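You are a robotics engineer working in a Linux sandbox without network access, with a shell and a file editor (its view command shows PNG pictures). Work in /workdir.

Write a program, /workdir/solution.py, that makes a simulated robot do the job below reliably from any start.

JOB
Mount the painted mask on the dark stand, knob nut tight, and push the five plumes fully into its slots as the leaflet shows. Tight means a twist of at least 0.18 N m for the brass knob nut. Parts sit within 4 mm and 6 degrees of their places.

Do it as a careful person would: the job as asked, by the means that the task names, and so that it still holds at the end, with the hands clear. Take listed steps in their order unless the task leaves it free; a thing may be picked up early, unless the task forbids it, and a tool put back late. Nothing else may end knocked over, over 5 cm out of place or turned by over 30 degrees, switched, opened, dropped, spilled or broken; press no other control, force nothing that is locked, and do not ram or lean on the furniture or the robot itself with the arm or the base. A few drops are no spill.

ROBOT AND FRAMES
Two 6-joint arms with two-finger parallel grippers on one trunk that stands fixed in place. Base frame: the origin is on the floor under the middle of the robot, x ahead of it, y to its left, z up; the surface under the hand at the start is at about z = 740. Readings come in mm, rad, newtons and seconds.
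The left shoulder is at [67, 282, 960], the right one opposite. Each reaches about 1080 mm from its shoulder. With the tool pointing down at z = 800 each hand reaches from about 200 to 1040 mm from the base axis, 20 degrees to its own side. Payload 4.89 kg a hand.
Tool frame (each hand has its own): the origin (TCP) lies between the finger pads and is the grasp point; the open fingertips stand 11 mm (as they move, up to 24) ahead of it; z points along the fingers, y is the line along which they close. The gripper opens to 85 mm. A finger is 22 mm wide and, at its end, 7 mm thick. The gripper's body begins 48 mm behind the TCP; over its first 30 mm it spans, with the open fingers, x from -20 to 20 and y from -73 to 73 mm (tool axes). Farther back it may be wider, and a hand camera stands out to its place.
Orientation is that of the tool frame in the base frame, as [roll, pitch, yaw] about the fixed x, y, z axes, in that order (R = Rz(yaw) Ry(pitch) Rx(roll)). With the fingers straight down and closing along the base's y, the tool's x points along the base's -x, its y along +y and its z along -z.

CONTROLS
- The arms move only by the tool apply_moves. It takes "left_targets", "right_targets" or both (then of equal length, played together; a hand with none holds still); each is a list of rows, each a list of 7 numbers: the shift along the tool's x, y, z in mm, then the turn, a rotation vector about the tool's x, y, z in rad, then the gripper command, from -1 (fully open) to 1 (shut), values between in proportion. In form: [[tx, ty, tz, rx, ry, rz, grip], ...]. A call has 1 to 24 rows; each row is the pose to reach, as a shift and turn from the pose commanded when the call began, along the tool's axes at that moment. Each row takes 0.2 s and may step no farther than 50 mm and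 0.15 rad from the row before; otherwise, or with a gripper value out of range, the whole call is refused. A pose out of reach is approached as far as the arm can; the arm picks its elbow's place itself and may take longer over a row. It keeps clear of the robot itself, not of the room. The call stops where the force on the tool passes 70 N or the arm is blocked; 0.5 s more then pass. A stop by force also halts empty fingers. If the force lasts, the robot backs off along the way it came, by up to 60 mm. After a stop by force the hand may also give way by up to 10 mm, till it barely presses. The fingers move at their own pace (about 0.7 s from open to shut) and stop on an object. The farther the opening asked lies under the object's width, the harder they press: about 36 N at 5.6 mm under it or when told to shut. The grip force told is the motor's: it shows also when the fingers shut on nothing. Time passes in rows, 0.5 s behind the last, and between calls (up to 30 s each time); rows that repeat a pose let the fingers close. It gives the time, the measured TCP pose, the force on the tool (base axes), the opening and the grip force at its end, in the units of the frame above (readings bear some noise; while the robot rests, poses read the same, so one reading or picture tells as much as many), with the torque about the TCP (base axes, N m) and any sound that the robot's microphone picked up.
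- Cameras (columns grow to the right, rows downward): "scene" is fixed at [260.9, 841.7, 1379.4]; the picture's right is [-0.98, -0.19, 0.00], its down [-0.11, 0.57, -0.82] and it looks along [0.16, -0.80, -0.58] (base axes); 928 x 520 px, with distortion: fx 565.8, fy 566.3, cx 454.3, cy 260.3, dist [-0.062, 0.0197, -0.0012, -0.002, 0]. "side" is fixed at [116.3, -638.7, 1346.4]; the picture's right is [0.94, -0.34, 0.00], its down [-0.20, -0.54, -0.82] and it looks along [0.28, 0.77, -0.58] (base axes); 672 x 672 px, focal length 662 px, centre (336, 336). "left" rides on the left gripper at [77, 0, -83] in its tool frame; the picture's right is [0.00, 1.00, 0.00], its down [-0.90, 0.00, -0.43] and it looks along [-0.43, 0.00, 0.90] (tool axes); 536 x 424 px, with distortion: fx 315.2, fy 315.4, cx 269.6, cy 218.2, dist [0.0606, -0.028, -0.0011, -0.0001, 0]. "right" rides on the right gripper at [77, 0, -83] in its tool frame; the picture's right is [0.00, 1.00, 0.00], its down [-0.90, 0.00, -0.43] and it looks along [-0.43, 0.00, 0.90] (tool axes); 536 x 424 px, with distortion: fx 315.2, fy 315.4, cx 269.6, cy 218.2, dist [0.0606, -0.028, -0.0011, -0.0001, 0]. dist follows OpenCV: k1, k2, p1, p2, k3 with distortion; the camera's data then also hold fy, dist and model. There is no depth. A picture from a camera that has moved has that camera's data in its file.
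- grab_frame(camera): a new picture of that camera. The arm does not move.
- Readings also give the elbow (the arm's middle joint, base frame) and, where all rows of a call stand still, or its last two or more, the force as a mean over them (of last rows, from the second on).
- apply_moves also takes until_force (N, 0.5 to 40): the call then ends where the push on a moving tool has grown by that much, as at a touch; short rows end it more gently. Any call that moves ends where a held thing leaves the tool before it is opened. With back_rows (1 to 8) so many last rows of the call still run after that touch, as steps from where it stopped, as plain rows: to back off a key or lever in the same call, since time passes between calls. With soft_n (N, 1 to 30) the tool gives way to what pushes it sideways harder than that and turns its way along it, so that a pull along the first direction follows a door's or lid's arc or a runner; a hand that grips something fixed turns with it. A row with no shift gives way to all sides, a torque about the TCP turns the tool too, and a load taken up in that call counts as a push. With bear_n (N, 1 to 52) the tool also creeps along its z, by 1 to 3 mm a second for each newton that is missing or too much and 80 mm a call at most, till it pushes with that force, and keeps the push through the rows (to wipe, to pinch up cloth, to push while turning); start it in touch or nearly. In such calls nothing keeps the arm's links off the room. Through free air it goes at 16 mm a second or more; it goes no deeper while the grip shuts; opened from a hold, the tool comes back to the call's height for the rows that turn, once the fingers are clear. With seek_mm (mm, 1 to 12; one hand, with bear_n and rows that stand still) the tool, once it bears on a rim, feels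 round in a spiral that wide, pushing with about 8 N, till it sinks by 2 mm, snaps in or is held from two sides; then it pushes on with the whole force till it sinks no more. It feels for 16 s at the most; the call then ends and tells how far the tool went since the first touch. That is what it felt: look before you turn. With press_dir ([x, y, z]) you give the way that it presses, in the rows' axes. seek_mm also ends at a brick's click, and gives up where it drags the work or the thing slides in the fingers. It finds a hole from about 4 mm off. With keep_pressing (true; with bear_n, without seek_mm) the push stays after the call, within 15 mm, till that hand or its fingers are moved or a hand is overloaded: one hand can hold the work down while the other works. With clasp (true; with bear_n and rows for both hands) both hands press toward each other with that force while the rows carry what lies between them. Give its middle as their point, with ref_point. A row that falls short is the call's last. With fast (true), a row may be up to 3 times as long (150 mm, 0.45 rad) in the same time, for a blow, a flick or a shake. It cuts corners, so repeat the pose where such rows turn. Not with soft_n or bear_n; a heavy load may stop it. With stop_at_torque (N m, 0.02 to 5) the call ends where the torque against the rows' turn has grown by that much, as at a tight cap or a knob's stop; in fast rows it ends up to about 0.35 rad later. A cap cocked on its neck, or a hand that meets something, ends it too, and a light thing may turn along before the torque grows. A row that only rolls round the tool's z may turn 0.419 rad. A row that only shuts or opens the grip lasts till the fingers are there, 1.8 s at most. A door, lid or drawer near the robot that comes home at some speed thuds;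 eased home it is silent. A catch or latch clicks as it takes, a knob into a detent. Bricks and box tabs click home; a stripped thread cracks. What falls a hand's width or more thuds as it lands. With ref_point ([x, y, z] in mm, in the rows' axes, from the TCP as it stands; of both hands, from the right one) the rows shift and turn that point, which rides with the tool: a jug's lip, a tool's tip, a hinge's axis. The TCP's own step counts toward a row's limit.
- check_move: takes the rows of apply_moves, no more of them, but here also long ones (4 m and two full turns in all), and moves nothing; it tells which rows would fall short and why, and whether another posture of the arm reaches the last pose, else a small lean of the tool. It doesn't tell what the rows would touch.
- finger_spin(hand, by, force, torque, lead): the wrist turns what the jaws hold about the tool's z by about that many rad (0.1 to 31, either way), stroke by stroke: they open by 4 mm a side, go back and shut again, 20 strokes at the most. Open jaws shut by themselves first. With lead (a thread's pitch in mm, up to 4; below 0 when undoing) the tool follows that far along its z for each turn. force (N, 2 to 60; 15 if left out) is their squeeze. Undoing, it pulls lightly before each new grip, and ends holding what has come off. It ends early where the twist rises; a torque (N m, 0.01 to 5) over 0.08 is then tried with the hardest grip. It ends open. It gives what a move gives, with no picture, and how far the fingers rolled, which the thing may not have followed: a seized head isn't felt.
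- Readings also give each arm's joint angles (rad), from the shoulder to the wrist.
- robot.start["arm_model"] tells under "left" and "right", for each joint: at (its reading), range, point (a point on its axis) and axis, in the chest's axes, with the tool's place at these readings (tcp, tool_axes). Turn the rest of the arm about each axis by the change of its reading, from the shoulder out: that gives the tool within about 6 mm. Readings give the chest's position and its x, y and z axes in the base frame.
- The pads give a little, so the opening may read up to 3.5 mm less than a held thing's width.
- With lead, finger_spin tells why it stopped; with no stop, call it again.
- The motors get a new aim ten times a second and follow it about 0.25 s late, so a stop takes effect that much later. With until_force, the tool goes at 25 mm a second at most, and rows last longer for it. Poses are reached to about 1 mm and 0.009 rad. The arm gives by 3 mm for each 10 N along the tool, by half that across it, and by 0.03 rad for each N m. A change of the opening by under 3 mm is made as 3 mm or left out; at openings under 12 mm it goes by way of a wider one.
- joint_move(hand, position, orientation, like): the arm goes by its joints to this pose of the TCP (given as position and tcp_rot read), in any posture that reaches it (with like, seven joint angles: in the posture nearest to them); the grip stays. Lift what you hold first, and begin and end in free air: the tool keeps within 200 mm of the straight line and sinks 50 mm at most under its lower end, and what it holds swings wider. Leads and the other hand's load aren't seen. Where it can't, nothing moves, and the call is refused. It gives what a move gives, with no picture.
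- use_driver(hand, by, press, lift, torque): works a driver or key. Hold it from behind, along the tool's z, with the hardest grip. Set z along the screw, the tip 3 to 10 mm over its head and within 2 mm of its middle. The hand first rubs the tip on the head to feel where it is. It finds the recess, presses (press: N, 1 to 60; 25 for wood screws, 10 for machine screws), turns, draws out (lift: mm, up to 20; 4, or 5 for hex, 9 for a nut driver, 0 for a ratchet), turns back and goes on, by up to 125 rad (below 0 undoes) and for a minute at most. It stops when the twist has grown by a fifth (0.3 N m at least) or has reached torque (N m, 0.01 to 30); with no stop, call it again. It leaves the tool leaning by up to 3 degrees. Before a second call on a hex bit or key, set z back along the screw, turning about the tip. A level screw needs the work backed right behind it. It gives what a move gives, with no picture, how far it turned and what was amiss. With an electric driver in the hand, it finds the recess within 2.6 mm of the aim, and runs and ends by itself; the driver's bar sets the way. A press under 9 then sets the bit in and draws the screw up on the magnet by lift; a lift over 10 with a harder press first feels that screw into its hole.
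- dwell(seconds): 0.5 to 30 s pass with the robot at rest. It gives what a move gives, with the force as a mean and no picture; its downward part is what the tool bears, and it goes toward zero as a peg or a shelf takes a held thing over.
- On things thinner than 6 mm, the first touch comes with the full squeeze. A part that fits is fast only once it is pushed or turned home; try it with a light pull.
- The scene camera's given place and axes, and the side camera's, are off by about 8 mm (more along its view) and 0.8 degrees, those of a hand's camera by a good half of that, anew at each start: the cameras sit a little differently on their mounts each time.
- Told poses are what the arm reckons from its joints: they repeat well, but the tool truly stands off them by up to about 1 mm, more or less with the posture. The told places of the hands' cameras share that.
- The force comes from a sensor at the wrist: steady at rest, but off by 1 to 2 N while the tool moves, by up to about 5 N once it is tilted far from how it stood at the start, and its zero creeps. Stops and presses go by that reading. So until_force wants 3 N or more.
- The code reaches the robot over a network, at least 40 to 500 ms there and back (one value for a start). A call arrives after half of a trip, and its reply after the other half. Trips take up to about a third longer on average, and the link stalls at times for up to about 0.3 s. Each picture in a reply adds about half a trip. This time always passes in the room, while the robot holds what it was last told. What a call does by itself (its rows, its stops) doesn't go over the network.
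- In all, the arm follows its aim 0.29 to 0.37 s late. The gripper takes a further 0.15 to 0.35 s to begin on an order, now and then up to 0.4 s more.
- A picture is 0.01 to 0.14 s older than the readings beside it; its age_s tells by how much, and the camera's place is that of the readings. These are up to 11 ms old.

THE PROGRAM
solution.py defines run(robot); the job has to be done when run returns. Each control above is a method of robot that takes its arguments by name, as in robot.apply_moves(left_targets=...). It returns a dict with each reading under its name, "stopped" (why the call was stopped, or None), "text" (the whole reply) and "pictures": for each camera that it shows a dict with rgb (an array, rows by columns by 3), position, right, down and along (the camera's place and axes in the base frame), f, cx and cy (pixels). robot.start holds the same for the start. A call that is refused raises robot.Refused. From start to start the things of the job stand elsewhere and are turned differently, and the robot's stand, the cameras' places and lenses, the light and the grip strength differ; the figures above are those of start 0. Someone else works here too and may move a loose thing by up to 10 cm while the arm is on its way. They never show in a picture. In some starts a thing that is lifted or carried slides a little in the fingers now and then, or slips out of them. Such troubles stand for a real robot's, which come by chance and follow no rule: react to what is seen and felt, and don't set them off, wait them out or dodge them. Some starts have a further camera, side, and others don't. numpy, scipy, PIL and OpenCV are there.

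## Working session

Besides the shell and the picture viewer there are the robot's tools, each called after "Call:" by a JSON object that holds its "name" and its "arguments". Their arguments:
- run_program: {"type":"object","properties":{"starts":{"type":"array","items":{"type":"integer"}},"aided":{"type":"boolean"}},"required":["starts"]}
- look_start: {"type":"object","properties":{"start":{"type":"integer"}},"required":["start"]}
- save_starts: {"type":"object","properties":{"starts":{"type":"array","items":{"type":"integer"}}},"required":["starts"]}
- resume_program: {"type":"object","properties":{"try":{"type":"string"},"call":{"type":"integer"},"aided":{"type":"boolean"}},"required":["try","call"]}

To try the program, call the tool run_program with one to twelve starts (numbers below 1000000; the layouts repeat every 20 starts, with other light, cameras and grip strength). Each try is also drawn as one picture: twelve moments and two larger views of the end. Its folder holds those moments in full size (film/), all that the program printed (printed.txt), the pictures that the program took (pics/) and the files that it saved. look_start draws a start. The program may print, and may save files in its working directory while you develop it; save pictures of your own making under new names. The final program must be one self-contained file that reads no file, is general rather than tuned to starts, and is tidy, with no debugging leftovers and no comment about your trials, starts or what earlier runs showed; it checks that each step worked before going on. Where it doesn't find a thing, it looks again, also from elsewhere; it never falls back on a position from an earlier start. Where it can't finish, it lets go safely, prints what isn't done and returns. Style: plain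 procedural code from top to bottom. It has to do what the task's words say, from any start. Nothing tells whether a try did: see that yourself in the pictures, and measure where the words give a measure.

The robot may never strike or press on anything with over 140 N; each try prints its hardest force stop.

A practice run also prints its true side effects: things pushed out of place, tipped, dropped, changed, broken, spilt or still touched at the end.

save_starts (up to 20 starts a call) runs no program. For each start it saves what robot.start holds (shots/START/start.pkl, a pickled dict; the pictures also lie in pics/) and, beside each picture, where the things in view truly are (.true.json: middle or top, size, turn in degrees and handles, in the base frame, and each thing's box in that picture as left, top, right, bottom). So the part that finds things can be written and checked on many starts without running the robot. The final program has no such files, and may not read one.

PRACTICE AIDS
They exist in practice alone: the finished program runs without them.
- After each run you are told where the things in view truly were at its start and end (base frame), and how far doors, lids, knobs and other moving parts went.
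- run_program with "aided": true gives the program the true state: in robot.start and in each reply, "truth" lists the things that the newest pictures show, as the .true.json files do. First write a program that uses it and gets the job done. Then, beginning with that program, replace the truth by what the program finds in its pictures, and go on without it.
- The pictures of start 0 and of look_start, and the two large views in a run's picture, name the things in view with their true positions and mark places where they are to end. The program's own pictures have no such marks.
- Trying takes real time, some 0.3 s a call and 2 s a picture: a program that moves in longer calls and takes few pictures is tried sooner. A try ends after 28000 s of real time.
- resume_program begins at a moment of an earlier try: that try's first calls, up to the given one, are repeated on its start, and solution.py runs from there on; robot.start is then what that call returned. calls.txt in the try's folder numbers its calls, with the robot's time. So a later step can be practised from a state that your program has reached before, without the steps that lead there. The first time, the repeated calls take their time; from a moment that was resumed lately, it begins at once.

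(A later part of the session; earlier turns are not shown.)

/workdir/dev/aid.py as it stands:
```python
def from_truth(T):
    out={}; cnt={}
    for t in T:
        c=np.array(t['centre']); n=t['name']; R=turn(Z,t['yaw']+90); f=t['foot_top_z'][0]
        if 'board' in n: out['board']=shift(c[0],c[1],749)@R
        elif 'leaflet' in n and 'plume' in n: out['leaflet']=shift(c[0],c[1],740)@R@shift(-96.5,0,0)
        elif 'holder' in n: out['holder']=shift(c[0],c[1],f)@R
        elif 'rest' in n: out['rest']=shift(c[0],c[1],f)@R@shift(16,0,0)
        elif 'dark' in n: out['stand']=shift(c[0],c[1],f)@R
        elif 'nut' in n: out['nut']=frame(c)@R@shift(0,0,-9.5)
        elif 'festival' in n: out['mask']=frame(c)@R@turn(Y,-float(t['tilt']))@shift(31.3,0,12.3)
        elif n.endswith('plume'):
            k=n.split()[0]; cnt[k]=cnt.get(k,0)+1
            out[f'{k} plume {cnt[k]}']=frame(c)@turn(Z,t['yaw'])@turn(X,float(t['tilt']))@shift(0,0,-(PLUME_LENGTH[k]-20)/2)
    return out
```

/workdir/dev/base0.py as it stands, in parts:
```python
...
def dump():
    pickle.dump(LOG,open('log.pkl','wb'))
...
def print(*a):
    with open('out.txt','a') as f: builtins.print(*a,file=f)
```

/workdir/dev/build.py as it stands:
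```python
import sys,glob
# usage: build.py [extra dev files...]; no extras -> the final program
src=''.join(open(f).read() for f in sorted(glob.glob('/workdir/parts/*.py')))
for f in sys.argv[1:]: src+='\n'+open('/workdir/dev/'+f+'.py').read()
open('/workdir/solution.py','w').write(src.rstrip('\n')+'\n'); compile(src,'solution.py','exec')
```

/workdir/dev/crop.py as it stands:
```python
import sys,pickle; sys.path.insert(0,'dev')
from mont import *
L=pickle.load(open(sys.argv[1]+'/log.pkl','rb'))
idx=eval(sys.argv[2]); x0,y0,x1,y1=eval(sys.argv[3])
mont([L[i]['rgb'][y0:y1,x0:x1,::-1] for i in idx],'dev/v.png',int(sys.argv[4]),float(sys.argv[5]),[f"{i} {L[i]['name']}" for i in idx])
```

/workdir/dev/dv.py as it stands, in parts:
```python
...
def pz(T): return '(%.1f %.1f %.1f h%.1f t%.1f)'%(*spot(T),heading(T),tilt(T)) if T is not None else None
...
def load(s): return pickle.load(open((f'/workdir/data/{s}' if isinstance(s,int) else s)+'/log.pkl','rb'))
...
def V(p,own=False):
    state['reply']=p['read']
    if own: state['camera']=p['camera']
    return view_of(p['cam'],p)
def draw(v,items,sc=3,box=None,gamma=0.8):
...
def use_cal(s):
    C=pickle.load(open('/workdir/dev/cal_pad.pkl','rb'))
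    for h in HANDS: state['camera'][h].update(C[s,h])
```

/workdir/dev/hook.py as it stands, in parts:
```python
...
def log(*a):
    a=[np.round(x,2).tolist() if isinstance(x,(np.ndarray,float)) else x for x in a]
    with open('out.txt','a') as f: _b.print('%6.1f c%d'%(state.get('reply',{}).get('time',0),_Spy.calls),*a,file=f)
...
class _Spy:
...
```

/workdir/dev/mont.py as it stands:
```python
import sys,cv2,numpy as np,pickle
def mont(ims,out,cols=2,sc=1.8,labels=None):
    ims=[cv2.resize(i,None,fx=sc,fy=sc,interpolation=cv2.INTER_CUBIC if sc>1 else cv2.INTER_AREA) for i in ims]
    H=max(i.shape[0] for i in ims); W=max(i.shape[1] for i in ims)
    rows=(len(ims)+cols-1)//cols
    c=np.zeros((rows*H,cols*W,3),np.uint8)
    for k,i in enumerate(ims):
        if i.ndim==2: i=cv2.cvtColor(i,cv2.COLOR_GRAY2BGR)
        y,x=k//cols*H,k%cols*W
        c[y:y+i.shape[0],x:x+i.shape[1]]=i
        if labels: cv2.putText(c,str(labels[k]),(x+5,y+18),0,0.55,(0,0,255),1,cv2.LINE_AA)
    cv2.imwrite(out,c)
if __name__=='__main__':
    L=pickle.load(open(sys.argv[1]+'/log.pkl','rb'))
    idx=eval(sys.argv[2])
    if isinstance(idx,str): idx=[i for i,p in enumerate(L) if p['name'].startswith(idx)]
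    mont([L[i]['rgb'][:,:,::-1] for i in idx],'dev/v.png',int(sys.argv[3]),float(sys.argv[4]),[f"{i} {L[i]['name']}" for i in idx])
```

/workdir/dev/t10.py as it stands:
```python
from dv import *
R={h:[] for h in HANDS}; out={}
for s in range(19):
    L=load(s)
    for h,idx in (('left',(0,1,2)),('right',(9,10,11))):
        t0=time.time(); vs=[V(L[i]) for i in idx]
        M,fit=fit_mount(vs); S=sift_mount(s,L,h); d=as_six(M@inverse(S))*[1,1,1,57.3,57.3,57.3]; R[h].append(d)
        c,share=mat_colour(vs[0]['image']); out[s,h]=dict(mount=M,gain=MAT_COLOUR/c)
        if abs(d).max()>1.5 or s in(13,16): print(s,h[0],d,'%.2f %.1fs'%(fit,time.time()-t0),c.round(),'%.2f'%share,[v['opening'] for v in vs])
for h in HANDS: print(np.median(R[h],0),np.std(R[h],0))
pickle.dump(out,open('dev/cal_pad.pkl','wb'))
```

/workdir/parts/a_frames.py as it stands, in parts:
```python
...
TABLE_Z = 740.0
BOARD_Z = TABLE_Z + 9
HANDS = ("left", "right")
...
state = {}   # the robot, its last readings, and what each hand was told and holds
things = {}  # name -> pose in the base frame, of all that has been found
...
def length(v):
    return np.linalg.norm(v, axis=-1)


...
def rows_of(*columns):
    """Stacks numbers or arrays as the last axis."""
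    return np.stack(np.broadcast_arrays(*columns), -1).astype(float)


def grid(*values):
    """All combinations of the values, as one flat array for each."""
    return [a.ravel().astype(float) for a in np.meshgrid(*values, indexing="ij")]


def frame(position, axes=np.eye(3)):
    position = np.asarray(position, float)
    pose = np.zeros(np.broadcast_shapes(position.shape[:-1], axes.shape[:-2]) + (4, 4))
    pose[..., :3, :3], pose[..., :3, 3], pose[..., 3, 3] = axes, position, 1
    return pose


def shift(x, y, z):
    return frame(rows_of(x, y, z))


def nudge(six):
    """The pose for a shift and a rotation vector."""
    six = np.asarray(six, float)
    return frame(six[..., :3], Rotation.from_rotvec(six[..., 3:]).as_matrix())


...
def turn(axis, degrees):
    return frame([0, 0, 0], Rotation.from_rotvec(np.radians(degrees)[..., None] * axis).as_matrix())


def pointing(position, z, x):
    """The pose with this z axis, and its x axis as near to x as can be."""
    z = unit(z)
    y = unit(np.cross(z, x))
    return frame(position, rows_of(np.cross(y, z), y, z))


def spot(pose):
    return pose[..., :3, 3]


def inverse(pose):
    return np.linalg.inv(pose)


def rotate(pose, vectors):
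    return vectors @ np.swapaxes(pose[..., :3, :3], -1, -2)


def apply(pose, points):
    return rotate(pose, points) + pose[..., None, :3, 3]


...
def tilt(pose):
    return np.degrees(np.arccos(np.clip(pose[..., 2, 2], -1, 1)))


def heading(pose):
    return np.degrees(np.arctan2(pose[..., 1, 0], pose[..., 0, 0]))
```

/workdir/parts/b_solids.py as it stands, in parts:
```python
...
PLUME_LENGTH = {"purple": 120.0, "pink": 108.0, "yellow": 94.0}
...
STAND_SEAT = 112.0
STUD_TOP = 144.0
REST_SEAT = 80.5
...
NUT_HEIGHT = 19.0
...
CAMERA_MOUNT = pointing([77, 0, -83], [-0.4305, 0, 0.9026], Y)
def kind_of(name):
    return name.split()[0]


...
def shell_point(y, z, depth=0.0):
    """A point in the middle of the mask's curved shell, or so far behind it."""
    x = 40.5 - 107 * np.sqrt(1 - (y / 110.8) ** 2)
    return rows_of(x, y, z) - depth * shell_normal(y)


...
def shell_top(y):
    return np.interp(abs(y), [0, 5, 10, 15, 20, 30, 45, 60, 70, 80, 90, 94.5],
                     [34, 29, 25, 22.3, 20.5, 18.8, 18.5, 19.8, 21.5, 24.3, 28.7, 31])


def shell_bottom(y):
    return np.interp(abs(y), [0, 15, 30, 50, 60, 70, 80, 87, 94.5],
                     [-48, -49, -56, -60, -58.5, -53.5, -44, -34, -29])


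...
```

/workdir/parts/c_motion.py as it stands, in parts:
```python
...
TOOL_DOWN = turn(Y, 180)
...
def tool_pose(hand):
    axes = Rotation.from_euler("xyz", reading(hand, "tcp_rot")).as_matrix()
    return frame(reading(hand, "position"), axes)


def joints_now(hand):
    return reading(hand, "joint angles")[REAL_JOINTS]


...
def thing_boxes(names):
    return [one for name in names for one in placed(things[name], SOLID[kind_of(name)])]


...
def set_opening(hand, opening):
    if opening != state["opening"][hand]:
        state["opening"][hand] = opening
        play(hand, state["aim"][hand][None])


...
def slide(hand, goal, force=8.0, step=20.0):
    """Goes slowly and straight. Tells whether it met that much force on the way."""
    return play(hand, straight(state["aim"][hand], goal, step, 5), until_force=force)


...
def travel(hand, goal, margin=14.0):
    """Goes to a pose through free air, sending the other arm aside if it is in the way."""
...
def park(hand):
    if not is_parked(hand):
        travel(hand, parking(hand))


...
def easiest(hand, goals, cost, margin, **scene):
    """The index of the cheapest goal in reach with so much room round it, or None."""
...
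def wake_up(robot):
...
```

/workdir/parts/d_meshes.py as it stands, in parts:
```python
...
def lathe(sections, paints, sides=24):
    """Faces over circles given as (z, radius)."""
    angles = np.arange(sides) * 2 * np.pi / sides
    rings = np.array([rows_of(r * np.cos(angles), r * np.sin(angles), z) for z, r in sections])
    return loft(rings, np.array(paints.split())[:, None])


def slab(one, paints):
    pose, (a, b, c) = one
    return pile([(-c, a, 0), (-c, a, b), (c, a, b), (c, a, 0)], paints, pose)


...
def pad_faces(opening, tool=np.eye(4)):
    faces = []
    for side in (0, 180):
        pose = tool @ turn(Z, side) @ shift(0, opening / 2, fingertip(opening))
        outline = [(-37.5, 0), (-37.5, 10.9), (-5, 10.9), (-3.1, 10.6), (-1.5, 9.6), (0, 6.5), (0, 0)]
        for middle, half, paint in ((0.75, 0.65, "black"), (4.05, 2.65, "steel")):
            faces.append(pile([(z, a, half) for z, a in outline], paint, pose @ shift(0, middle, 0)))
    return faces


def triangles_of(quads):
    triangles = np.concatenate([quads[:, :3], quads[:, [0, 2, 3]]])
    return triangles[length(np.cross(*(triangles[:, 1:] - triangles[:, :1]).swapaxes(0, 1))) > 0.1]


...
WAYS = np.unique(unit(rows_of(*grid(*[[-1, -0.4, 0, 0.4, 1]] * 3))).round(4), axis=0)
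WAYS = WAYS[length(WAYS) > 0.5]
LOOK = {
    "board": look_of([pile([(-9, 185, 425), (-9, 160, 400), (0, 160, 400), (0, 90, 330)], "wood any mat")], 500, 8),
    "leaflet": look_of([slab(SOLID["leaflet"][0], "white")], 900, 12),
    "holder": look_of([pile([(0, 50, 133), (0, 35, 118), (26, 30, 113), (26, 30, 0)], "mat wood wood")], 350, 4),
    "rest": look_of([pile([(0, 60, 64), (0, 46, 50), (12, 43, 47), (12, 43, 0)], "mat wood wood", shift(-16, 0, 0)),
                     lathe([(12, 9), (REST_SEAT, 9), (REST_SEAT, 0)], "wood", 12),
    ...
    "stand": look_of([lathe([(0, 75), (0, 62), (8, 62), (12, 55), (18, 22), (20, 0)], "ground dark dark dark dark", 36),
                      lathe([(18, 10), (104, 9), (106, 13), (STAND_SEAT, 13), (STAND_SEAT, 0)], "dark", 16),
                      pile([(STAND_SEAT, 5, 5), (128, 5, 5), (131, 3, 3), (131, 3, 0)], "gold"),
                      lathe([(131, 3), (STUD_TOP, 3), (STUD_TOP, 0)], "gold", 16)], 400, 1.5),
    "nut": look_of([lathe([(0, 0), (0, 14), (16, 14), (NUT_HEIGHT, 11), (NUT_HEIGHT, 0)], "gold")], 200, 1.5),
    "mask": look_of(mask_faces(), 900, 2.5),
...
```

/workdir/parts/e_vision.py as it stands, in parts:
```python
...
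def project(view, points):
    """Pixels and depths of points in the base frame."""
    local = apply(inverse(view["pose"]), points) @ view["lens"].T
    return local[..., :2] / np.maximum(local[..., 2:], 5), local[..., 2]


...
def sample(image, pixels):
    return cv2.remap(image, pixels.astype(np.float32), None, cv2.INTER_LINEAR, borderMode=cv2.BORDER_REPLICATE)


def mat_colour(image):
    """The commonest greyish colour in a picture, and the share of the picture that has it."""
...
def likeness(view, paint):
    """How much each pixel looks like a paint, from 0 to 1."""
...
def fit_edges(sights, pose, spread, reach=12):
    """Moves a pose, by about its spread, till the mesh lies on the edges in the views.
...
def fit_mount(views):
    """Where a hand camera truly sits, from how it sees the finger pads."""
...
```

```bash
cd /workdir && sed -i 's/\[(-37.5, 0), (-37.5, 10.9)/[(-37.4, 0), (-37.4, 10.9)/' parts/d_meshes.py && cat > parts/f_search.py <<'E'
# ---------------------------------------------------------------- searching by colour

KEY_PAINT = {"board": "mat", "leaflet": "white", "stand": "dark", "holder": "wood", "rest": "wood",
             "mask": "gold", "nut": "gold", "yellow": "gold", "pink": "pink", "purple": "purple"}
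UPRIGHT = ("board", "leaflet", "stand", "holder", "rest")


def painted(view, polygons, grow):
    """The pixels that polygons in the base frame cover, and so many more round them."""
    canvas = np.zeros(view["size"][::-1], np.uint8)
    pixels, depth = project(view, polygons)
    for corners in pixels[(depth.max(1) > 25) & (depth.min(1) > -20)]:
        cv2.fillConvexPoly(canvas, cv2.convexHull(corners.round().astype(np.int32)), 1)
    return cv2.dilate(canvas, None, iterations=grow)


def box_quads(boxes):
    return np.concatenate([slab(one, "any")[0] for one in boxes])


def evidence(view, name):
    """For each paint of a thing: from -1 to 1, how much a pixel speaks for it and for nothing else."""
    explained = np.zeros(view["size"][::-1], np.float32)
    unseen = painted(view, box_quads(view["robot"]), 3)
    for other, pose in things.items():
        look = LOOK[kind_of(other)]
        if other == name:
            continue
        if other == "leaflet":
            unseen |= painted(view, apply(pose, look["quads"]), 5)
        elif other == "board":
            beyond = 1 - painted(view, box_quads(thing_boxes([other])), 0)
            for paint in ("wood", "dark") + ("white",) * (name != "leaflet"):
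                explained += beyond * likeness(view, paint)
        else:
            for k, paint in enumerate(look["palette"]):
                if paint not in ("mat", "ground", "any"):
                    explained += painted(view, apply(pose, look["quads"][look["paints"] == k]), 2) * likeness(view, paint)
    explained = np.minimum(explained, 1)
    maps = np.array([2 * likeness(view, paint) - 1 for paint in LOOK[kind_of(name)]["palette"]])
    return (maps * (1 - explained) - 0.25 * explained) * (1 - unseen)


def colour_score(view, maps, look, poses, stride):
    """For each pose: the evidence summed over the area that the thing would show, and that area."""
    local = (inverse(view["pose"]) @ poses).astype(np.float32)
    middles = apply(local, look["skin"].mean(0)[None])[:, 0]
    shown = look["shown"][:, ::stride][(-np.einsum("nij,ni->nj", local[:, :3, :3], middles) @ WAYS.T).argmax(1)]
    dots = rows_of(*look["skin"][::stride].T, 1).astype(np.float32)
    u, v, depth = ((view["lens"].astype(np.float32) @ local[:, :3]) @ dots.T).swapaxes(0, 1)
    depth = np.maximum(depth, 20)
    u, v = (u / depth + 0.5).astype(np.int32), (v / depth + 0.5).astype(np.int32)
    width, height = view["size"].tolist()
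    shown = shown * ((u > 0) & (v > 0) & (u < width) & (v < height)) * stride
    found = maps.take((look["skin paints"][::stride] * height + v) * width + u, mode="clip")
    zoom = np.minimum(view["range"] ** 2 * length(middles) / np.maximum(middles[:, 2], 40) ** 3, 2.5)
    return np.array([(found * shown).sum(1), shown.sum(1)]) * zoom


def rest_on(look, poses, low, high):
    """Lifts or lowers poses till the thing's lowest point lies between two heights."""
    lowest = (poses[:, 2, :3] @ look["skin"][::3].T).min(1) + poses[:, 2, 3]
    return shift(0, 0, np.clip(lowest, low, high) - lowest) @ poses


def ways_to_lie(kind, count):
    """Random poses over the origin, in the ways that such a thing can stand or lie."""
    random = state["random"]
    spun = turn(Z, random.uniform(-1, 1, count) * (30 if kind in ("board", "leaflet") else 180))
    if kind in UPRIGHT:
        return shift(0, 0, TABLE_Z if kind == "leaflet" else BOARD_Z) @ spun
    poses = frame([0, 0, 0], Rotation.random(count, random).as_matrix())
    if kind in PLUME_LENGTH:
        odd = random.random((2, count)) < 0.35
        poses = turn(X, 93 + odd[0] * random.normal(-10, 25, count)) @ turn(Z, odd[1] * random.uniform(0, 180, count))
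    elif kind == "nut":
        poses[::2] = np.eye(4)
    floor = BOARD_Z + random.choice([-9, 0, 0, 0, 12, 26], count)
    poses = rest_on(LOOK[kind], poses, floor, floor)
    if kind == "mask":
        poses[::8], poses[1::8] = shift(0, 0, BOARD_Z + REST_SEAT), shift(0, 0, BOARD_Z + STAND_SEAT)
    return spun @ poses


def guesses(view, maps, kind, count):
    """Poses that put the thing's key paint where a view shows that paint."""
    look, random = LOOK[kind], state["random"]
    key = look["palette"].index(KEY_PAINT[kind])
    found = np.argwhere(maps[key] > 0.4)[:, ::-1]
    if len(found) < 25:
        return np.zeros((0, 4, 4))
    pixels = middles = random.choice(found, 400)
    for _ in range(2):
        near = cdist(middles, pixels) < 2 * length(look["skin"].std(0)) * view["lens"][0, 0] / view["range"]
        middles = near @ pixels / np.maximum(near.sum(1, keepdims=True), 1)
    picks = random.integers(400, size=count)
    pixels = middles[picks] + (pixels - middles)[picks] * random.random((count, 1)) ** 3
    rays = rotate(view["pose"], rows_of(*pixels.T, 1) @ np.linalg.inv(view["lens"]).T)
    poses, dots = ways_to_lie(kind, count), look["skin paints"] == key
    anchors = look["shown"][:, dots] @ look["skin"][dots] / (look["shown"][:, dots].sum(1, keepdims=True) + 1e-9)
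    anchors = anchors[(-np.einsum("nij,ni->nj", poses[:, :3, :3], rays) @ WAYS.T).argmax(1)]
    reach = apply(poses, anchors[:, None])[:, 0] - spot(view["pose"])
    poses = frame(rays * reach[:, 2:] / rays[:, 2:] - reach) @ poses
    return poses[rays[:, 2] < -0.3]


def in_work_area(kind, poses):
    if kind == "board":
        return np.ones(len(poses), bool)
    x, y, _ = spot(inverse(things["board"]) @ poses).T
    if kind == "leaflet":
        return (x > 120) & (x < 450) & (abs(y) < 400)
    return (abs(x) < 330) & (abs(y) < 660)


def search(name, views, near=None, spread=None):
    """The pose that best explains the colours in the views, its score and the area that it shows.

    Looks everywhere, or only within about the spread of a pose.
    """
    kind, random = kind_of(name), state["random"]
    look = LOOK[kind]
    middle, sizes = frame(look["skin"].mean(0)), look["skin"].var(0)
    steps = np.r_[1, 1, 1, (sizes.sum() - sizes) ** -0.5] * ([1, 1, 0, 0, 0, 1] if kind in UPRIGHT else 1)
    views = [dict(view, range=view["pose"][2, 3] - BOARD_Z if near is None
                  else length(spot(view["pose"] - near @ middle))) for view in views if likeness(view, "any").size]
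    maps = [evidence(view, name) for view in views]
    if near is None:
        count = (24000 if kind == "mask" else 6000) // len(views)
        pool = np.concatenate([guesses(view, one, kind, count) for view, one in zip(views, maps)])
        pool = pool[in_work_area(kind, pool)]
    else:
        pool = near @ nudge(random.normal(0, spread, (600, 6)) * np.linspace(0, 1.5, 600)[:, None] * (steps > 0))
    if not len(pool):
        return None, 0.0, 0.0
    coarse = np.clip(np.sqrt(sizes.sum()) / 10, 3.5, 20)
    for blur, count, stride in ((1, 32, 3), (0.5, 14, 2), (0.25, 6, 1), (0.12, 2, 1)):
        soft = [np.array([cv2.GaussianBlur(np.maximum(one, (1 - 0.6 * blur) * one), (0, 0),
                                           0.7 * blur * coarse * view["lens"][0, 0] / view["range"])
                          for one in stack]) for view, stack in zip(views, maps)]

        def judge(poses):
            return sum(colour_score(view, stack, look, poses, stride) for view, stack in zip(views, soft))

        if kind in (*PLUME_LENGTH, "nut") and near is None and blur == 0.5:
            pool = np.concatenate([pool, pool @ middle @ turn(Y, 180) @ inverse(middle)])
        scores = np.concatenate([judge(part)[0] for part in np.array_split(pool, len(pool) // 1000 + 1)])
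        pool, kept = pool[np.argsort(-scores)], []
        while len(pool) and len(kept) < count:
            kept.append(pool[0])
            apart = length(apply(pool - pool[0], look["skin"][::40])).mean(1)
            pool = pool[apart > 2.5 * blur * coarse]
        pool = np.array(kept)
        for size in np.geomspace(1.6, 0.5, 6) * blur * coarse:
            moves = middle @ nudge(random.normal(0, size, (24, 6)) * steps * np.linspace(0, 1, 24)[:, None] ** 0.5)
            tries = (pool[:, None] @ moves @ inverse(middle)).reshape(-1, 4, 4)
            if kind not in UPRIGHT:
                tries = rest_on(look, tries, TABLE_Z - 1, BOARD_Z + 90 if near is None else np.inf)
            pool = tries[judge(tries)[0].reshape(-1, 24).argmax(1) + 24 * np.arange(len(pool))]
    scores, areas = judge(pool)
    return pool[scores.argmax()], scores.max(), areas[scores.argmax()]


E
cat >> dev/dv.py <<'E'
NAMES=['board','leaflet','stand','holder','mask','rest','purple plume 1','pink plume 1','pink plume 2','yellow plume 1','yellow plume 2','nut']
def terr(n,P,truth):
    k=kind_of(n); T=from_truth(truth); best=(999,999)
    for m,Q in T.items():
        if kind_of(m)!=k: continue
        if k in PLUME_LENGTH:
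            c=shift(0,0,(PLUME_LENGTH[k]-20)/2); a=(np.degrees(np.arctan2(P[1,2],P[0,2])-np.arctan2(Q[1,2],Q[0,2]))+90)%180-90
            best=min(best,(length(spot(P@c-Q@c)),np.hypot(a,tilt(P)-tilt(Q))))
        elif k=='nut': c=shift(0,0,9.5); best=(length(spot(P@c-Q@c)),tilt(P))
        else:
            m={'stand':90,'holder':180}.get(k,360); best=(length(spot(P-Q)),np.hypot((heading(P)-heading(Q)+m/2)%m-m/2,tilt(P)-tilt(Q)))
    return best
E
cat > dev/t13.py <<'E'
from dv import *
out={}
for s in eval(sys.argv[1]):
    L=load(s); use_cal(s); things.clear(); vs=[V(p) for p in L if p['name']=='survey']; t0=time.time(); line=[]
    truth=list({(t['name'],tuple(np.round(np.array(t['centre'])/5))):t for p in L[:12] for t in p['truth']}.values())
    for n in NAMES:
        P,sc,ar=search(n,vs)
        if P is not None: things[n]=P; line.append('%s %.0f/%.0f q%.2f'%(n[:3],*terr(n,P,truth),sc/ar))
    print(s,' | '.join(line),'%.0fs'%(time.time()-t0),flush=True); pickle.dump(dict(things),open(f'dev/coarse_{s}.pkl','wb'))
E
export OMP_NUM_THREADS=1 OPENBLAS_NUM_THREADS=1; python3 dev/t10.py | tail -2; (python3 dev/t13.py "[2,6]" & python3 dev/t13.py "[9,17]"; wait)
```

```text
[-0.17 -0.21  0.46  0.06  0.12 -0.02] [0.8  1.11 0.4  0.1  0.09 0.07]
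[-0.02 -0.12  0.16  0.01  0.13 -0.03] [0.47 0.27 0.33 0.05 0.1  0.04]
2 boa 6/0 q0.71 | lea 4/1 q0.40 | sta 1/8 q0.84 | hol 2/1 q0.57 | mas 2/1 q0.34 | res 2/2 q0.38 | pur 4/4 q0.80 | pin 2/2 q0.91 | pin 1/90 q0.88 | yel 2/1 q0.94 | yel 1/3 q0.90 | nut 1/142 q0.80 12s
9 boa 1/0 q0.63 | lea 5/0 q0.28 | sta 1/20 q0.82 | hol 3/1 q0.68 | mas 3/1 q0.32 | res 30/179 q0.40 | pur 5/1 q0.61 | pin 1/0 q0.86 | pin 1/4 q0.90 | yel 7/11 q0.88 | yel 6/7 q0.53 | nut 2/131 q0.81 14s
6 boa 3/0 q0.61 | lea 7/2 q0.33 | sta 2/2 q0.81 | hol 3/2 q0.66 | mas 4/0 q0.31 | res 28/178 q0.38 | pur 3/3 q0.80 | pin 3/3 q0.88 | pin 2/6 q0.86 | yel 3/3 q0.93 | yel 7/90 q0.38 | nut 4/100 q0.84 11s
17 boa 2/0 q0.69 | lea 9/2 q0.39 | sta 1/4 q0.82 | hol 4/0 q0.73 | mas 3/1 q0.37 | res 30/180 q0.37 | pur 1/90 q0.68 | pin 1/1 q0.81 | pin 1/1 q0.90 | yel 5/7 q0.88 | yel 1/5 q0.85 | nut 2/157 q0.85 13s
```

```bash
cd /workdir && cat > dev/exp1.py <<'E'
def eye_poses(target,az,el,dist):
    az,el,dist,roll=grid(az,el,dist,[0,45,-45,90,-90,180])
    d=rows_of(np.sin(np.radians(el))*np.cos(np.radians(az)),np.sin(np.radians(el))*np.sin(np.radians(az)),-np.cos(np.radians(el)))
    a=np.radians(az+roll+90)
    return pointing(target-d*dist[:,None],d,rows_of(np.cos(a),np.sin(a),0))@inverse(CAMERA_MOUNT),d,dist,el
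def shot(h,name):
    _Spy.name=name; state['robot'].grab_frame(camera=h)
def see(h,name,tg,az,el,dists=(130,150,180,210,250)):
    G,d,dist,e=eye_poses(tg,az,el,dists); i=easiest(h,G,dist/50-e/20,15)
    if i is None: log('no view',name,az,el); return
    try: travel(h,G[i]); shot(h,name)
    except Trouble as e: log('TROUBLE',e)
def run(robot):
    wake_up(robot); things.update(from_truth(robot.start['truth']))
    for h in HANDS:
        for w in (50,18,85): set_opening(h,w); shot(h,'cal')
    park('left')
    for az in (60,110,150): see('right','stand',spot(things['stand'])+[0,0,110],[az-15,az,az+15],[55,70,80])
    see('right','stand',spot(things['stand'])+[0,0,30],[60,90,120],[55,65,75])
    for az in (0,90): see('right','holder',spot(things['holder'])+[0,-80,10],[az-20,az,az+20],[45,55,65,75])
    park('right')
    for az in (-60,-25,0,25,180,-120): see('left','mask',apply(things['mask'],np.array([[-45.,0,-10]]))[0],[az-8,az,az+8],[45,55,70,80],(170,200,230,260))
    set_opening('left',50); G=frame(spot(things['nut'])+[0,0,27])@TOOL_DOWN
    travel('left',shift(0,0,50)@G); shot('left','nut'); things.update(nut=from_truth(_Spy.truth)['nut']); G=frame(spot(things['nut'])+[0,0,27])@TOOL_DOWN
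    travel('left',shift(0,0,50)@G); slide('left',G); set_opening('left',0); state['held']['left']=('nut',inverse(tool_pose('left'))@things['nut'])
    slide('left',shift(0,0,50)@G); shot('left','nut')
    for a in (20,60,95,130):
        travel('left',shift(600,50,1100)@turn(X,-a)@TOOL_DOWN); shot('left','nut')
        if a==20: see('right','nut',spot(things['nut'])+[0,-10,20],[90],[60])
        else: shot('right','nut')
E
python3 dev/build.py aid exp1 hook
```

```text
(no output)
```

Call:
{"name": "run_program", "arguments": {"starts": [39], "aided": true}}

```text
start 39: the program crashed; ended at 118 s after 74 calls; force stops 0; side effects: pl knob is still touched; picture: runs/010_start39/film.png
truly, at the start (base frame, mm): dark mask stand middle [687.0, 169.0, 821.0], turned -91.0 degrees; painted festival mask middle [655.0, 404.0, 818.0], turned -91.0 degrees; yellow plume middle [546.0, -221.0, 751.0], turned -22.0 degrees; pink plume middle [508.0, 65.0, 753.0], turned 164.0 degrees; purple plume middle [558.0, 97.0, 753.0], turned -166.0 degrees; pink plume middle [589.0, -50.0, 763.0], turned 93.0 degrees; yellow plume middle [532.0, 175.0, 754.0], turned -41.0 degrees; brass knob nut middle [594.0, 175.0, 758.0], turned 70.0 degrees; plume holder middle [637.0, -85.0, 762.0], turned -91.0 degrees; pale mask rest middle [670.0, 404.0, 801.0], turned -91.0 degrees; plume project board middle [652.0, 169.0, 744.0], turned -91.0 degrees; plume leaflet middle [954.0, 213.0, 873.0], turned -89.0 degrees; blue gem packet middle [570.0, -545.0, 748.0], turned -84.0 degrees; purple ribbon reel middle [665.0, -550.0, 748.0], turned -90.0 degrees
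truly, at the end (base frame, mm): dark mask stand middle [748.0, 111.0, 821.0], turned -91.0 degrees; painted festival mask middle [655.0, 404.0, 818.0], turned -91.0 degrees; yellow plume middle [546.0, -221.0, 751.0], turned -22.0 degrees; pink plume middle [508.0, 65.0, 753.0], turned 164.0 degrees; purple plume middle [558.0, 97.0, 753.0], turned -166.0 degrees; pink plume middle [589.0, -50.0, 763.0], turned 93.0 degrees; yellow plume middle [532.0, 175.0, 754.0], turned -41.0 degrees; brass knob nut middle [600.0, 36.0, 1091.0], turned 53.0 degrees; plume holder middle [637.0, -85.0, 762.0], turned -91.0 degrees; blue gem packet middle [570.0, -545.0, 748.0], turned -84.0 degrees; plume project board middle [652.0, 169.0, 744.0], turned -91.0 degrees; purple ribbon reel middle [665.0, -550.0, 748.0], turned -90.0 degrees
Traceback (most recent call last):
  File "solution.py", line 1109, in run
    try: _run(_Spy(robot))
         ~~~~^^^^^^^^^^^^^
  File "solution.py", line 1080, in run
    travel('left',shift(600,50,1100)@turn(X,-a)@TOOL_DOWN); shot('left','nut')
    ~~~~~~^^^^^^^^^^^^^^^^^^^^^^^^^^^^^^^^^^^^^^^^^^^^^^^^
  File "solution.py", line 519, in travel
    raise Trouble(f"the {hand} arm finds no free way")
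<run_path>.Trouble: the left arm finds no free way
```

```bash
cd /workdir && grep -v '^ *File\|^    ' runs/010_start39/out.txt | head; python3 dev/crop.py runs/010_start39 "range(6,len(L))" 60,50,480,380 5 0.95
```

```text
  25.9 c21 TROUBLE the right arm fell short of its aim
  27.5 c22 TROUBLE the right arm fell short of its aim
 117.6 c74 Traceback (most recent call last):
<run_path>.Trouble: the left arm finds no free way

 117.6 c74 END real 86 cpu 5 pictures 22
```

View /workdir/dev/v.png

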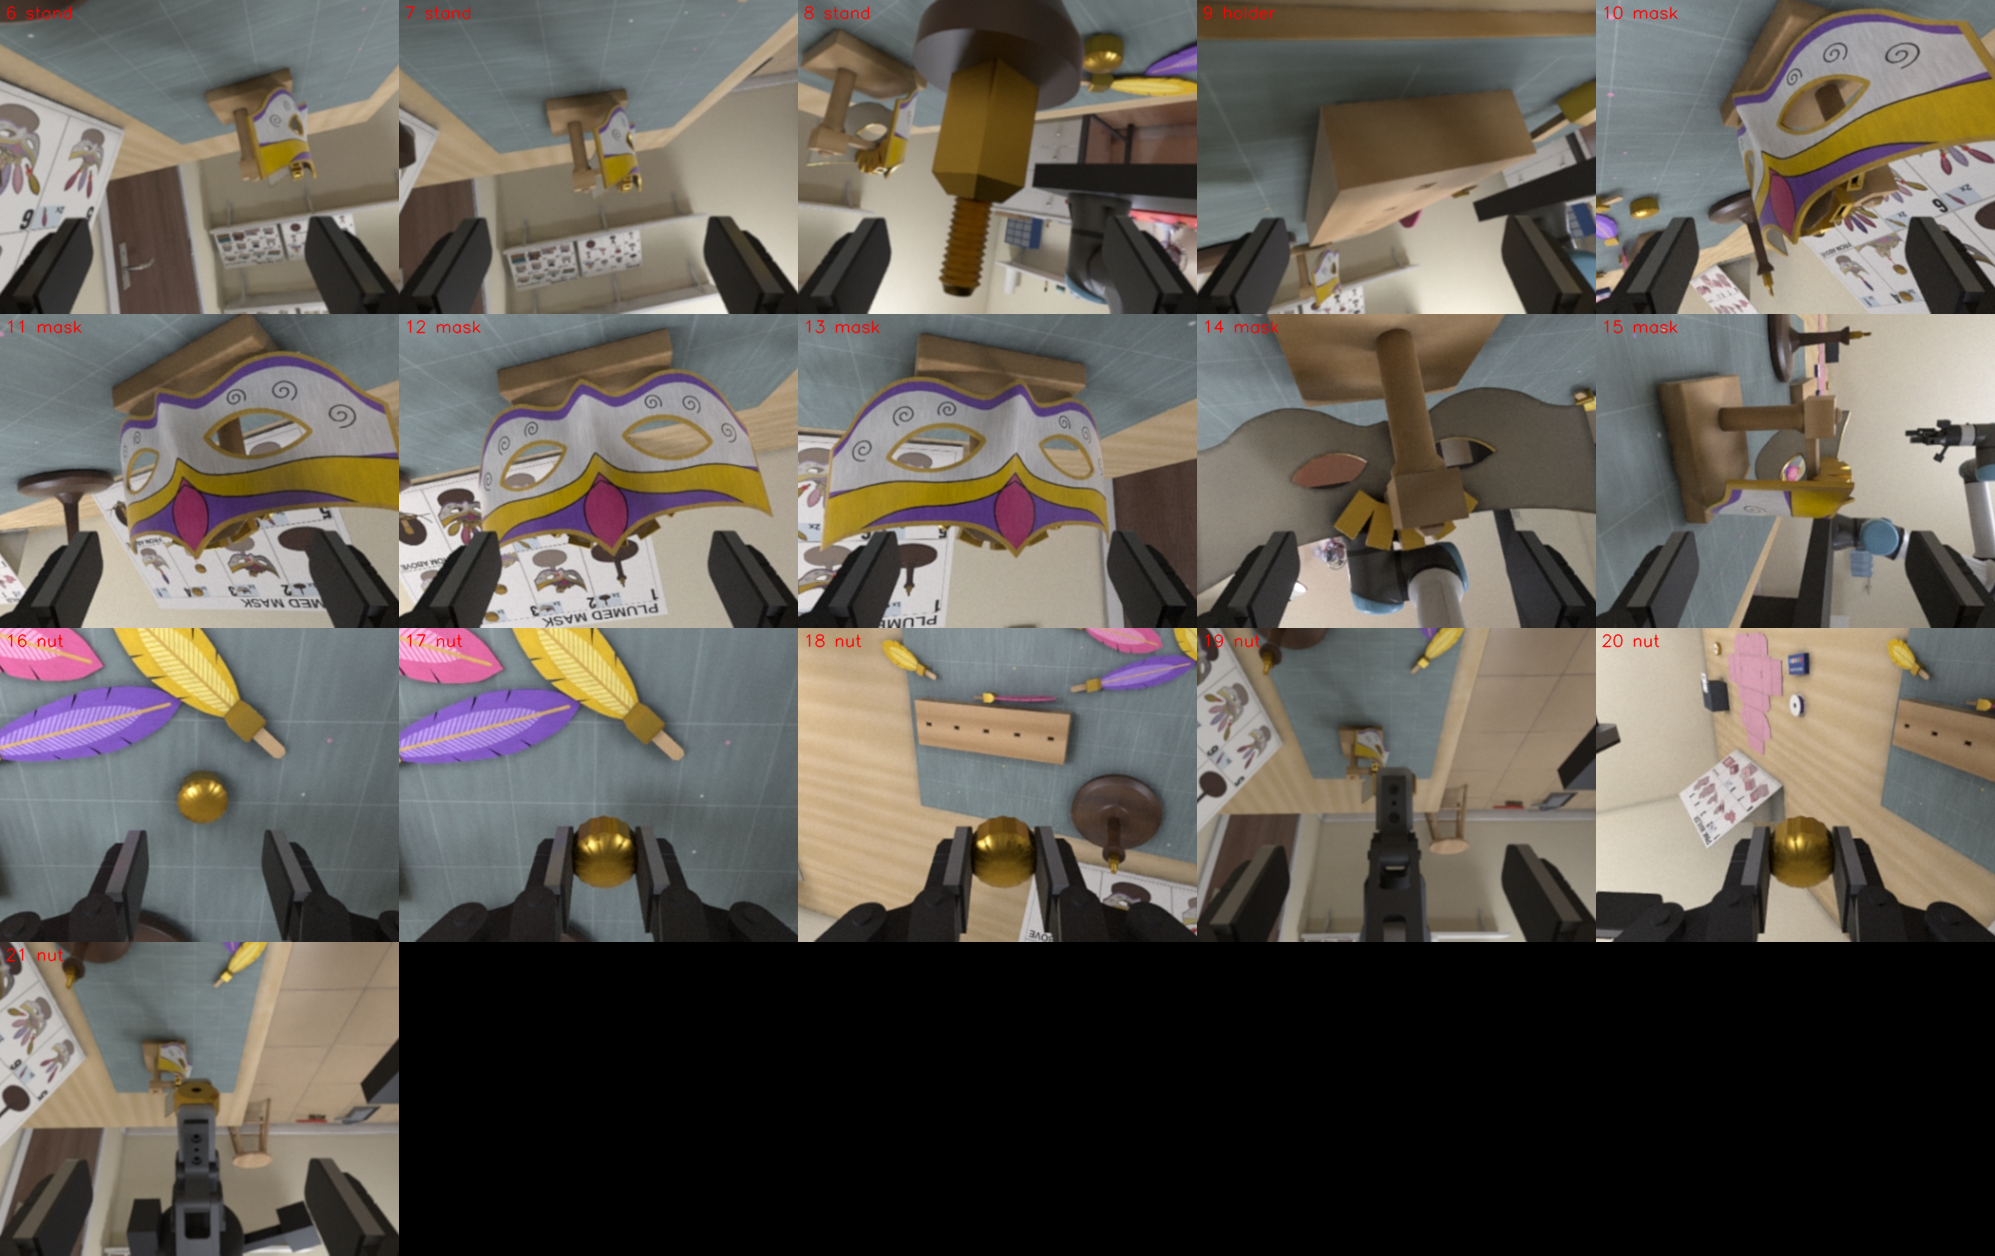

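```bash
cd /workdir && sed -n 18,24p runs/010_start39/calls.txt | cut -c1-300; cat > dev/t12.py <<'E'
from dv import *
L=load('runs/010_start39'); ims=[]; C=pickle.load(open('dev/cal_pad.pkl','rb'))
for h,idx in (('left',(0,1,2)),('right',(3,4,5))):
    vs=[V(L[i]) for i in idx]; M,f=fit_mount(vs); print(f,mat_colour(vs[0]['image'])); state['camera'][h].update(mount=M,gain=MAT_COLOUR/mat_colour(vs[0]['image'])[0]); C[39,h]=dict(state['camera'][h])
pickle.dump(C,open('dev/cal_pad.pkl','wb'))
T=from_truth(L[8]['truth']); T0=from_truth(L[16]['truth'])
v=V(L[8]); print(joints_now('right'),pz(tool_pose('right')))
ims.append(draw(v,[('nut',T0['nut'],(0,0,255))],8,(spot(T0['nut'])+[0,0,10],(40,40))))
ims.append(draw(v,[('stand',T['stand'],(0,0,255))],1.7,(spot(T['stand'])+[0,0,120],(188,188))))
v=V(L[10]); ims.append(draw(v,[('nut',T0['nut'],(0,0,255))],12,(spot(T0['nut'])+[0,0,10],(26,26))))
v=V(L[21]); P=L[21]['things']['nut']; ims.append(draw(v,[('nut',P,(0,0,255))],8,(spot(P),(40,40))))
v=V(L[15]); ims.append(draw(v,[('stand',T['stand'],(0,0,255))],5,(spot(T['stand'])+[0,0,70],(64,64))))
T=from_truth(L[15]['truth']); ims.append(draw(v,[('rest',T['rest'],(0,0,255)),('mask',T['mask'],(0,255,0))],2.8,(spot(T['rest'])+[-20,0,60],(114,114))))
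mont(ims,'dev/v.png',3,0.9)
E
python3 dev/t12.py
```

```text
18 21.1 s grab_frame
19 23.8 s apply_moves
20 23.9 s grab_frame
21 25.9 s apply_moves
22 27.5 s apply_moves
23 28.8 s apply_moves
24 31.7 s apply_moves
0.45991096625721406 (array([114.76, 125.5 , 128.49], dtype=float32), np.float64(0.3223749312809236))
0.4159758263611806 (array([101.13, 110.17, 108.36], dtype=float32), np.float64(0.17460142935678943))
[ 0.35  1.12  0.63  1.31  0.69 -2.33] (693.7 154.0 895.3 h-29.9 t125.0)
```

View /workdir/dev/v.png

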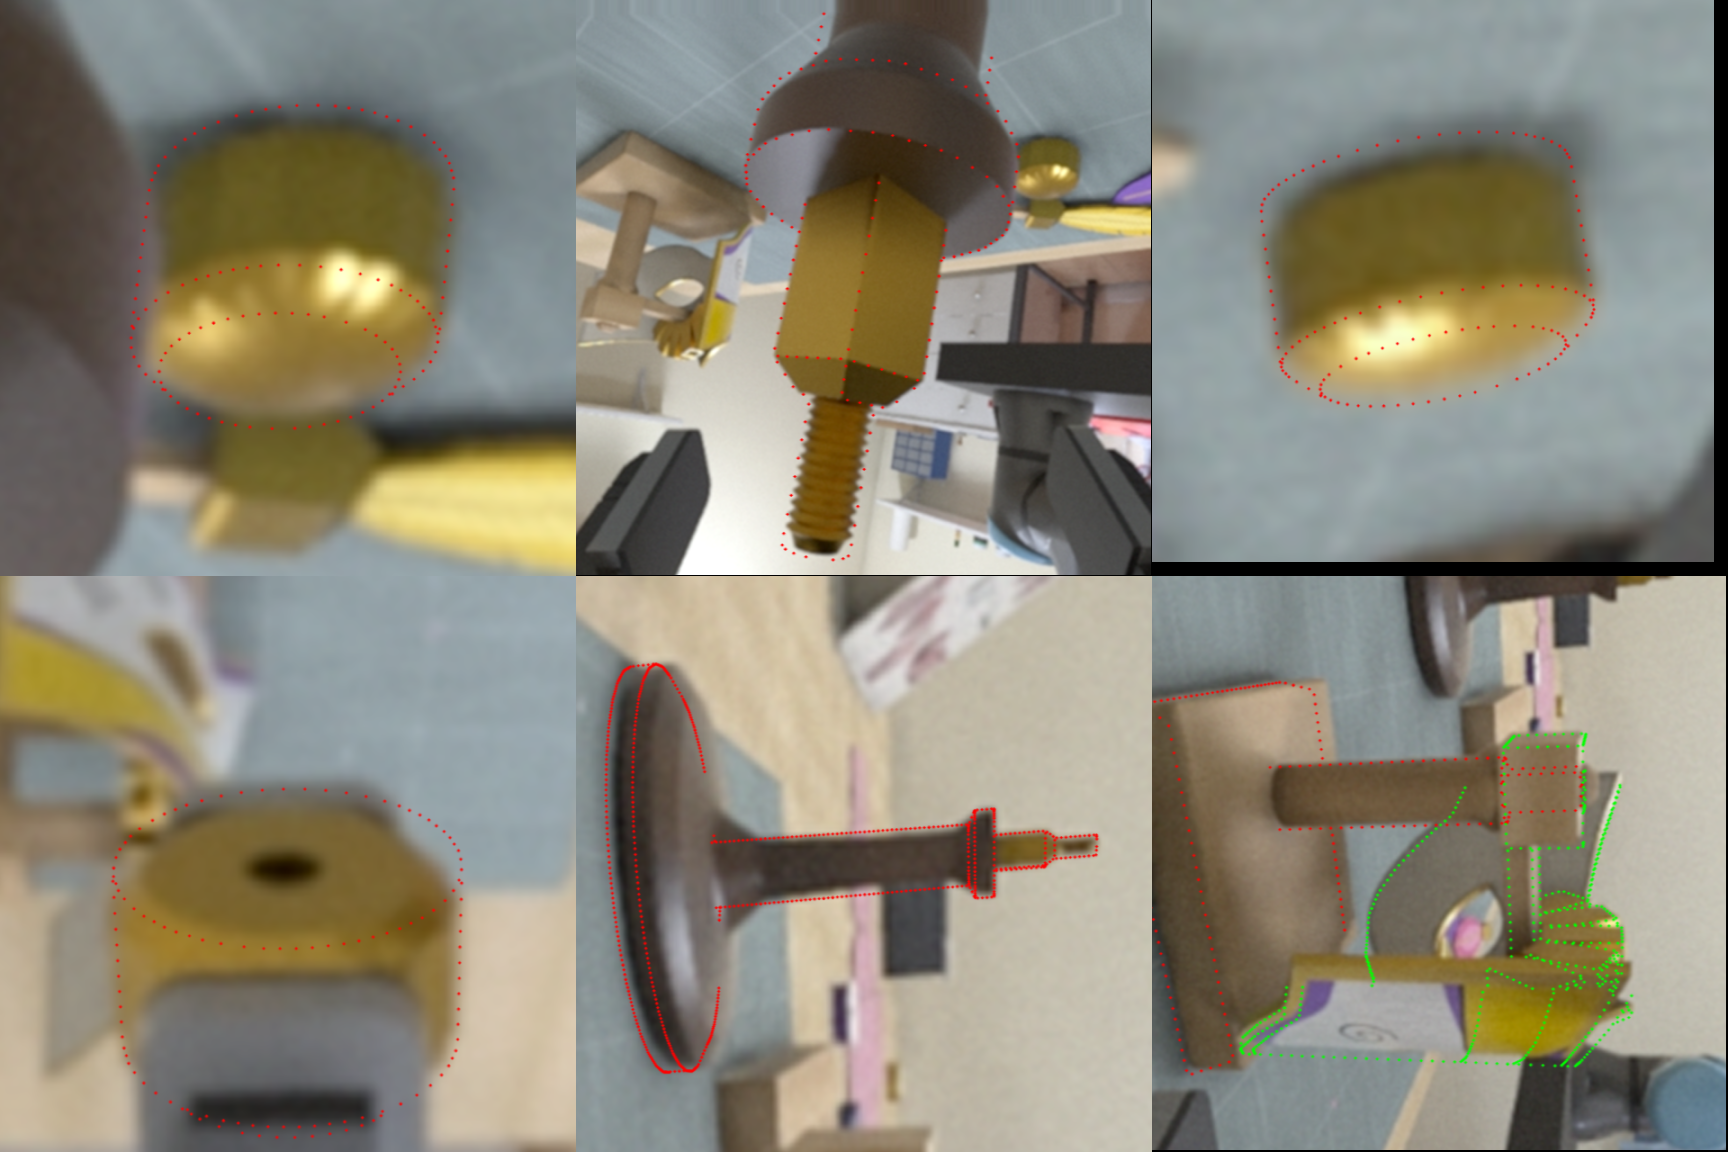

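```bash
cd /workdir && python3 - <<'E'
s=open('parts/d_meshes.py').read()
s=s.replace('''lathe([(0, 0), (0, 14), (16, 14), (NUT_HEIGHT, 11), (NUT_HEIGHT, 0)], "gold")], 200''','''lathe([(0, 0), (0, 3), (0, 12), (2, 13.7), (15, 13.7), (17.6, 11), (NUT_HEIGHT, 0)],
                          "black gold gold gold gold gold")], 400''')
s=s.replace('''lathe([(18, 10), (104, 9), (106, 13), (STAND_SEAT, 13), (STAND_SEAT, 0)], "dark", 16)''','''lathe([(18, 17), (30, 9), (98, 8), (107, 13), (STAND_SEAT, 13), (STAND_SEAT, 0)], "dark", 16)''')
s=s.replace('lathe([(131, 3), (STUD_TOP, 3), (STUD_TOP, 0)]','lathe([(131, 2.7), (STUD_TOP - 0.5, 2.7), (STUD_TOP - 0.5, 0)]')
open('parts/d_meshes.py','w').write(s)
E
cat >> parts/e_vision.py <<'E'
def sights_of(name, views):
    """The views of a thing, each with the triangles that may cover it."""
    others = [apply(pose, LOOK[kind_of(other)]["triangles"]) for other, pose in things.items()
              if other not in (name, "board") and length(spot(pose - things[name])) < 220]
    return [(view, LOOK[kind_of(name)], np.concatenate(others + [triangles_of(box_quads(view["robot"]))]))
            for view in views]


E
cat > dev/t14.py <<'E'
from dv import *
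L=load('runs/010_start39'); use_cal(39); things.update(from_truth(L[12]['truth']))
vs=[V(L[i]) for i in range(10,16)]
P,f=fit_edges(sights_of('mask',vs[4:]),things['mask'],[1,1,1,.01,.01,.01],4); print(f,pz(P),pz(things['mask']))
y,z=np.meshgrid(np.arange(-105,105,.25),np.arange(40,-70,-.25)); ims=[]
for k,v in enumerate(vs[:5]):
    if k==0: continue
    im=np.clip(sample(v['image'],project(v,apply(P,shell_point(y,z,-1.2 if k<4 else 1.2)))[0])[:,:,::-1]*1.3,0,255).astype(np.uint8).copy()
    im[::40,::4]=0; im[::4,20::40]=0; im[160]=0; im[:,420]=0
    for yy in np.arange(-94,95,2):
        for zz in (shell_top(yy),shell_bottom(yy)): cv2.circle(im,(int((yy+105)*4),int((40-zz)*4)),1,(0,0,255),-1)
    ims.append(im)
mont(ims,'dev/v.png',2,1.1)
E
python3 dev/t14.py
```

```text
0.304220477746595 (689.0 403.9 830.2 h-0.9 t0.3) (686.1 403.5 830.8 h-1.0 t1.0)
```

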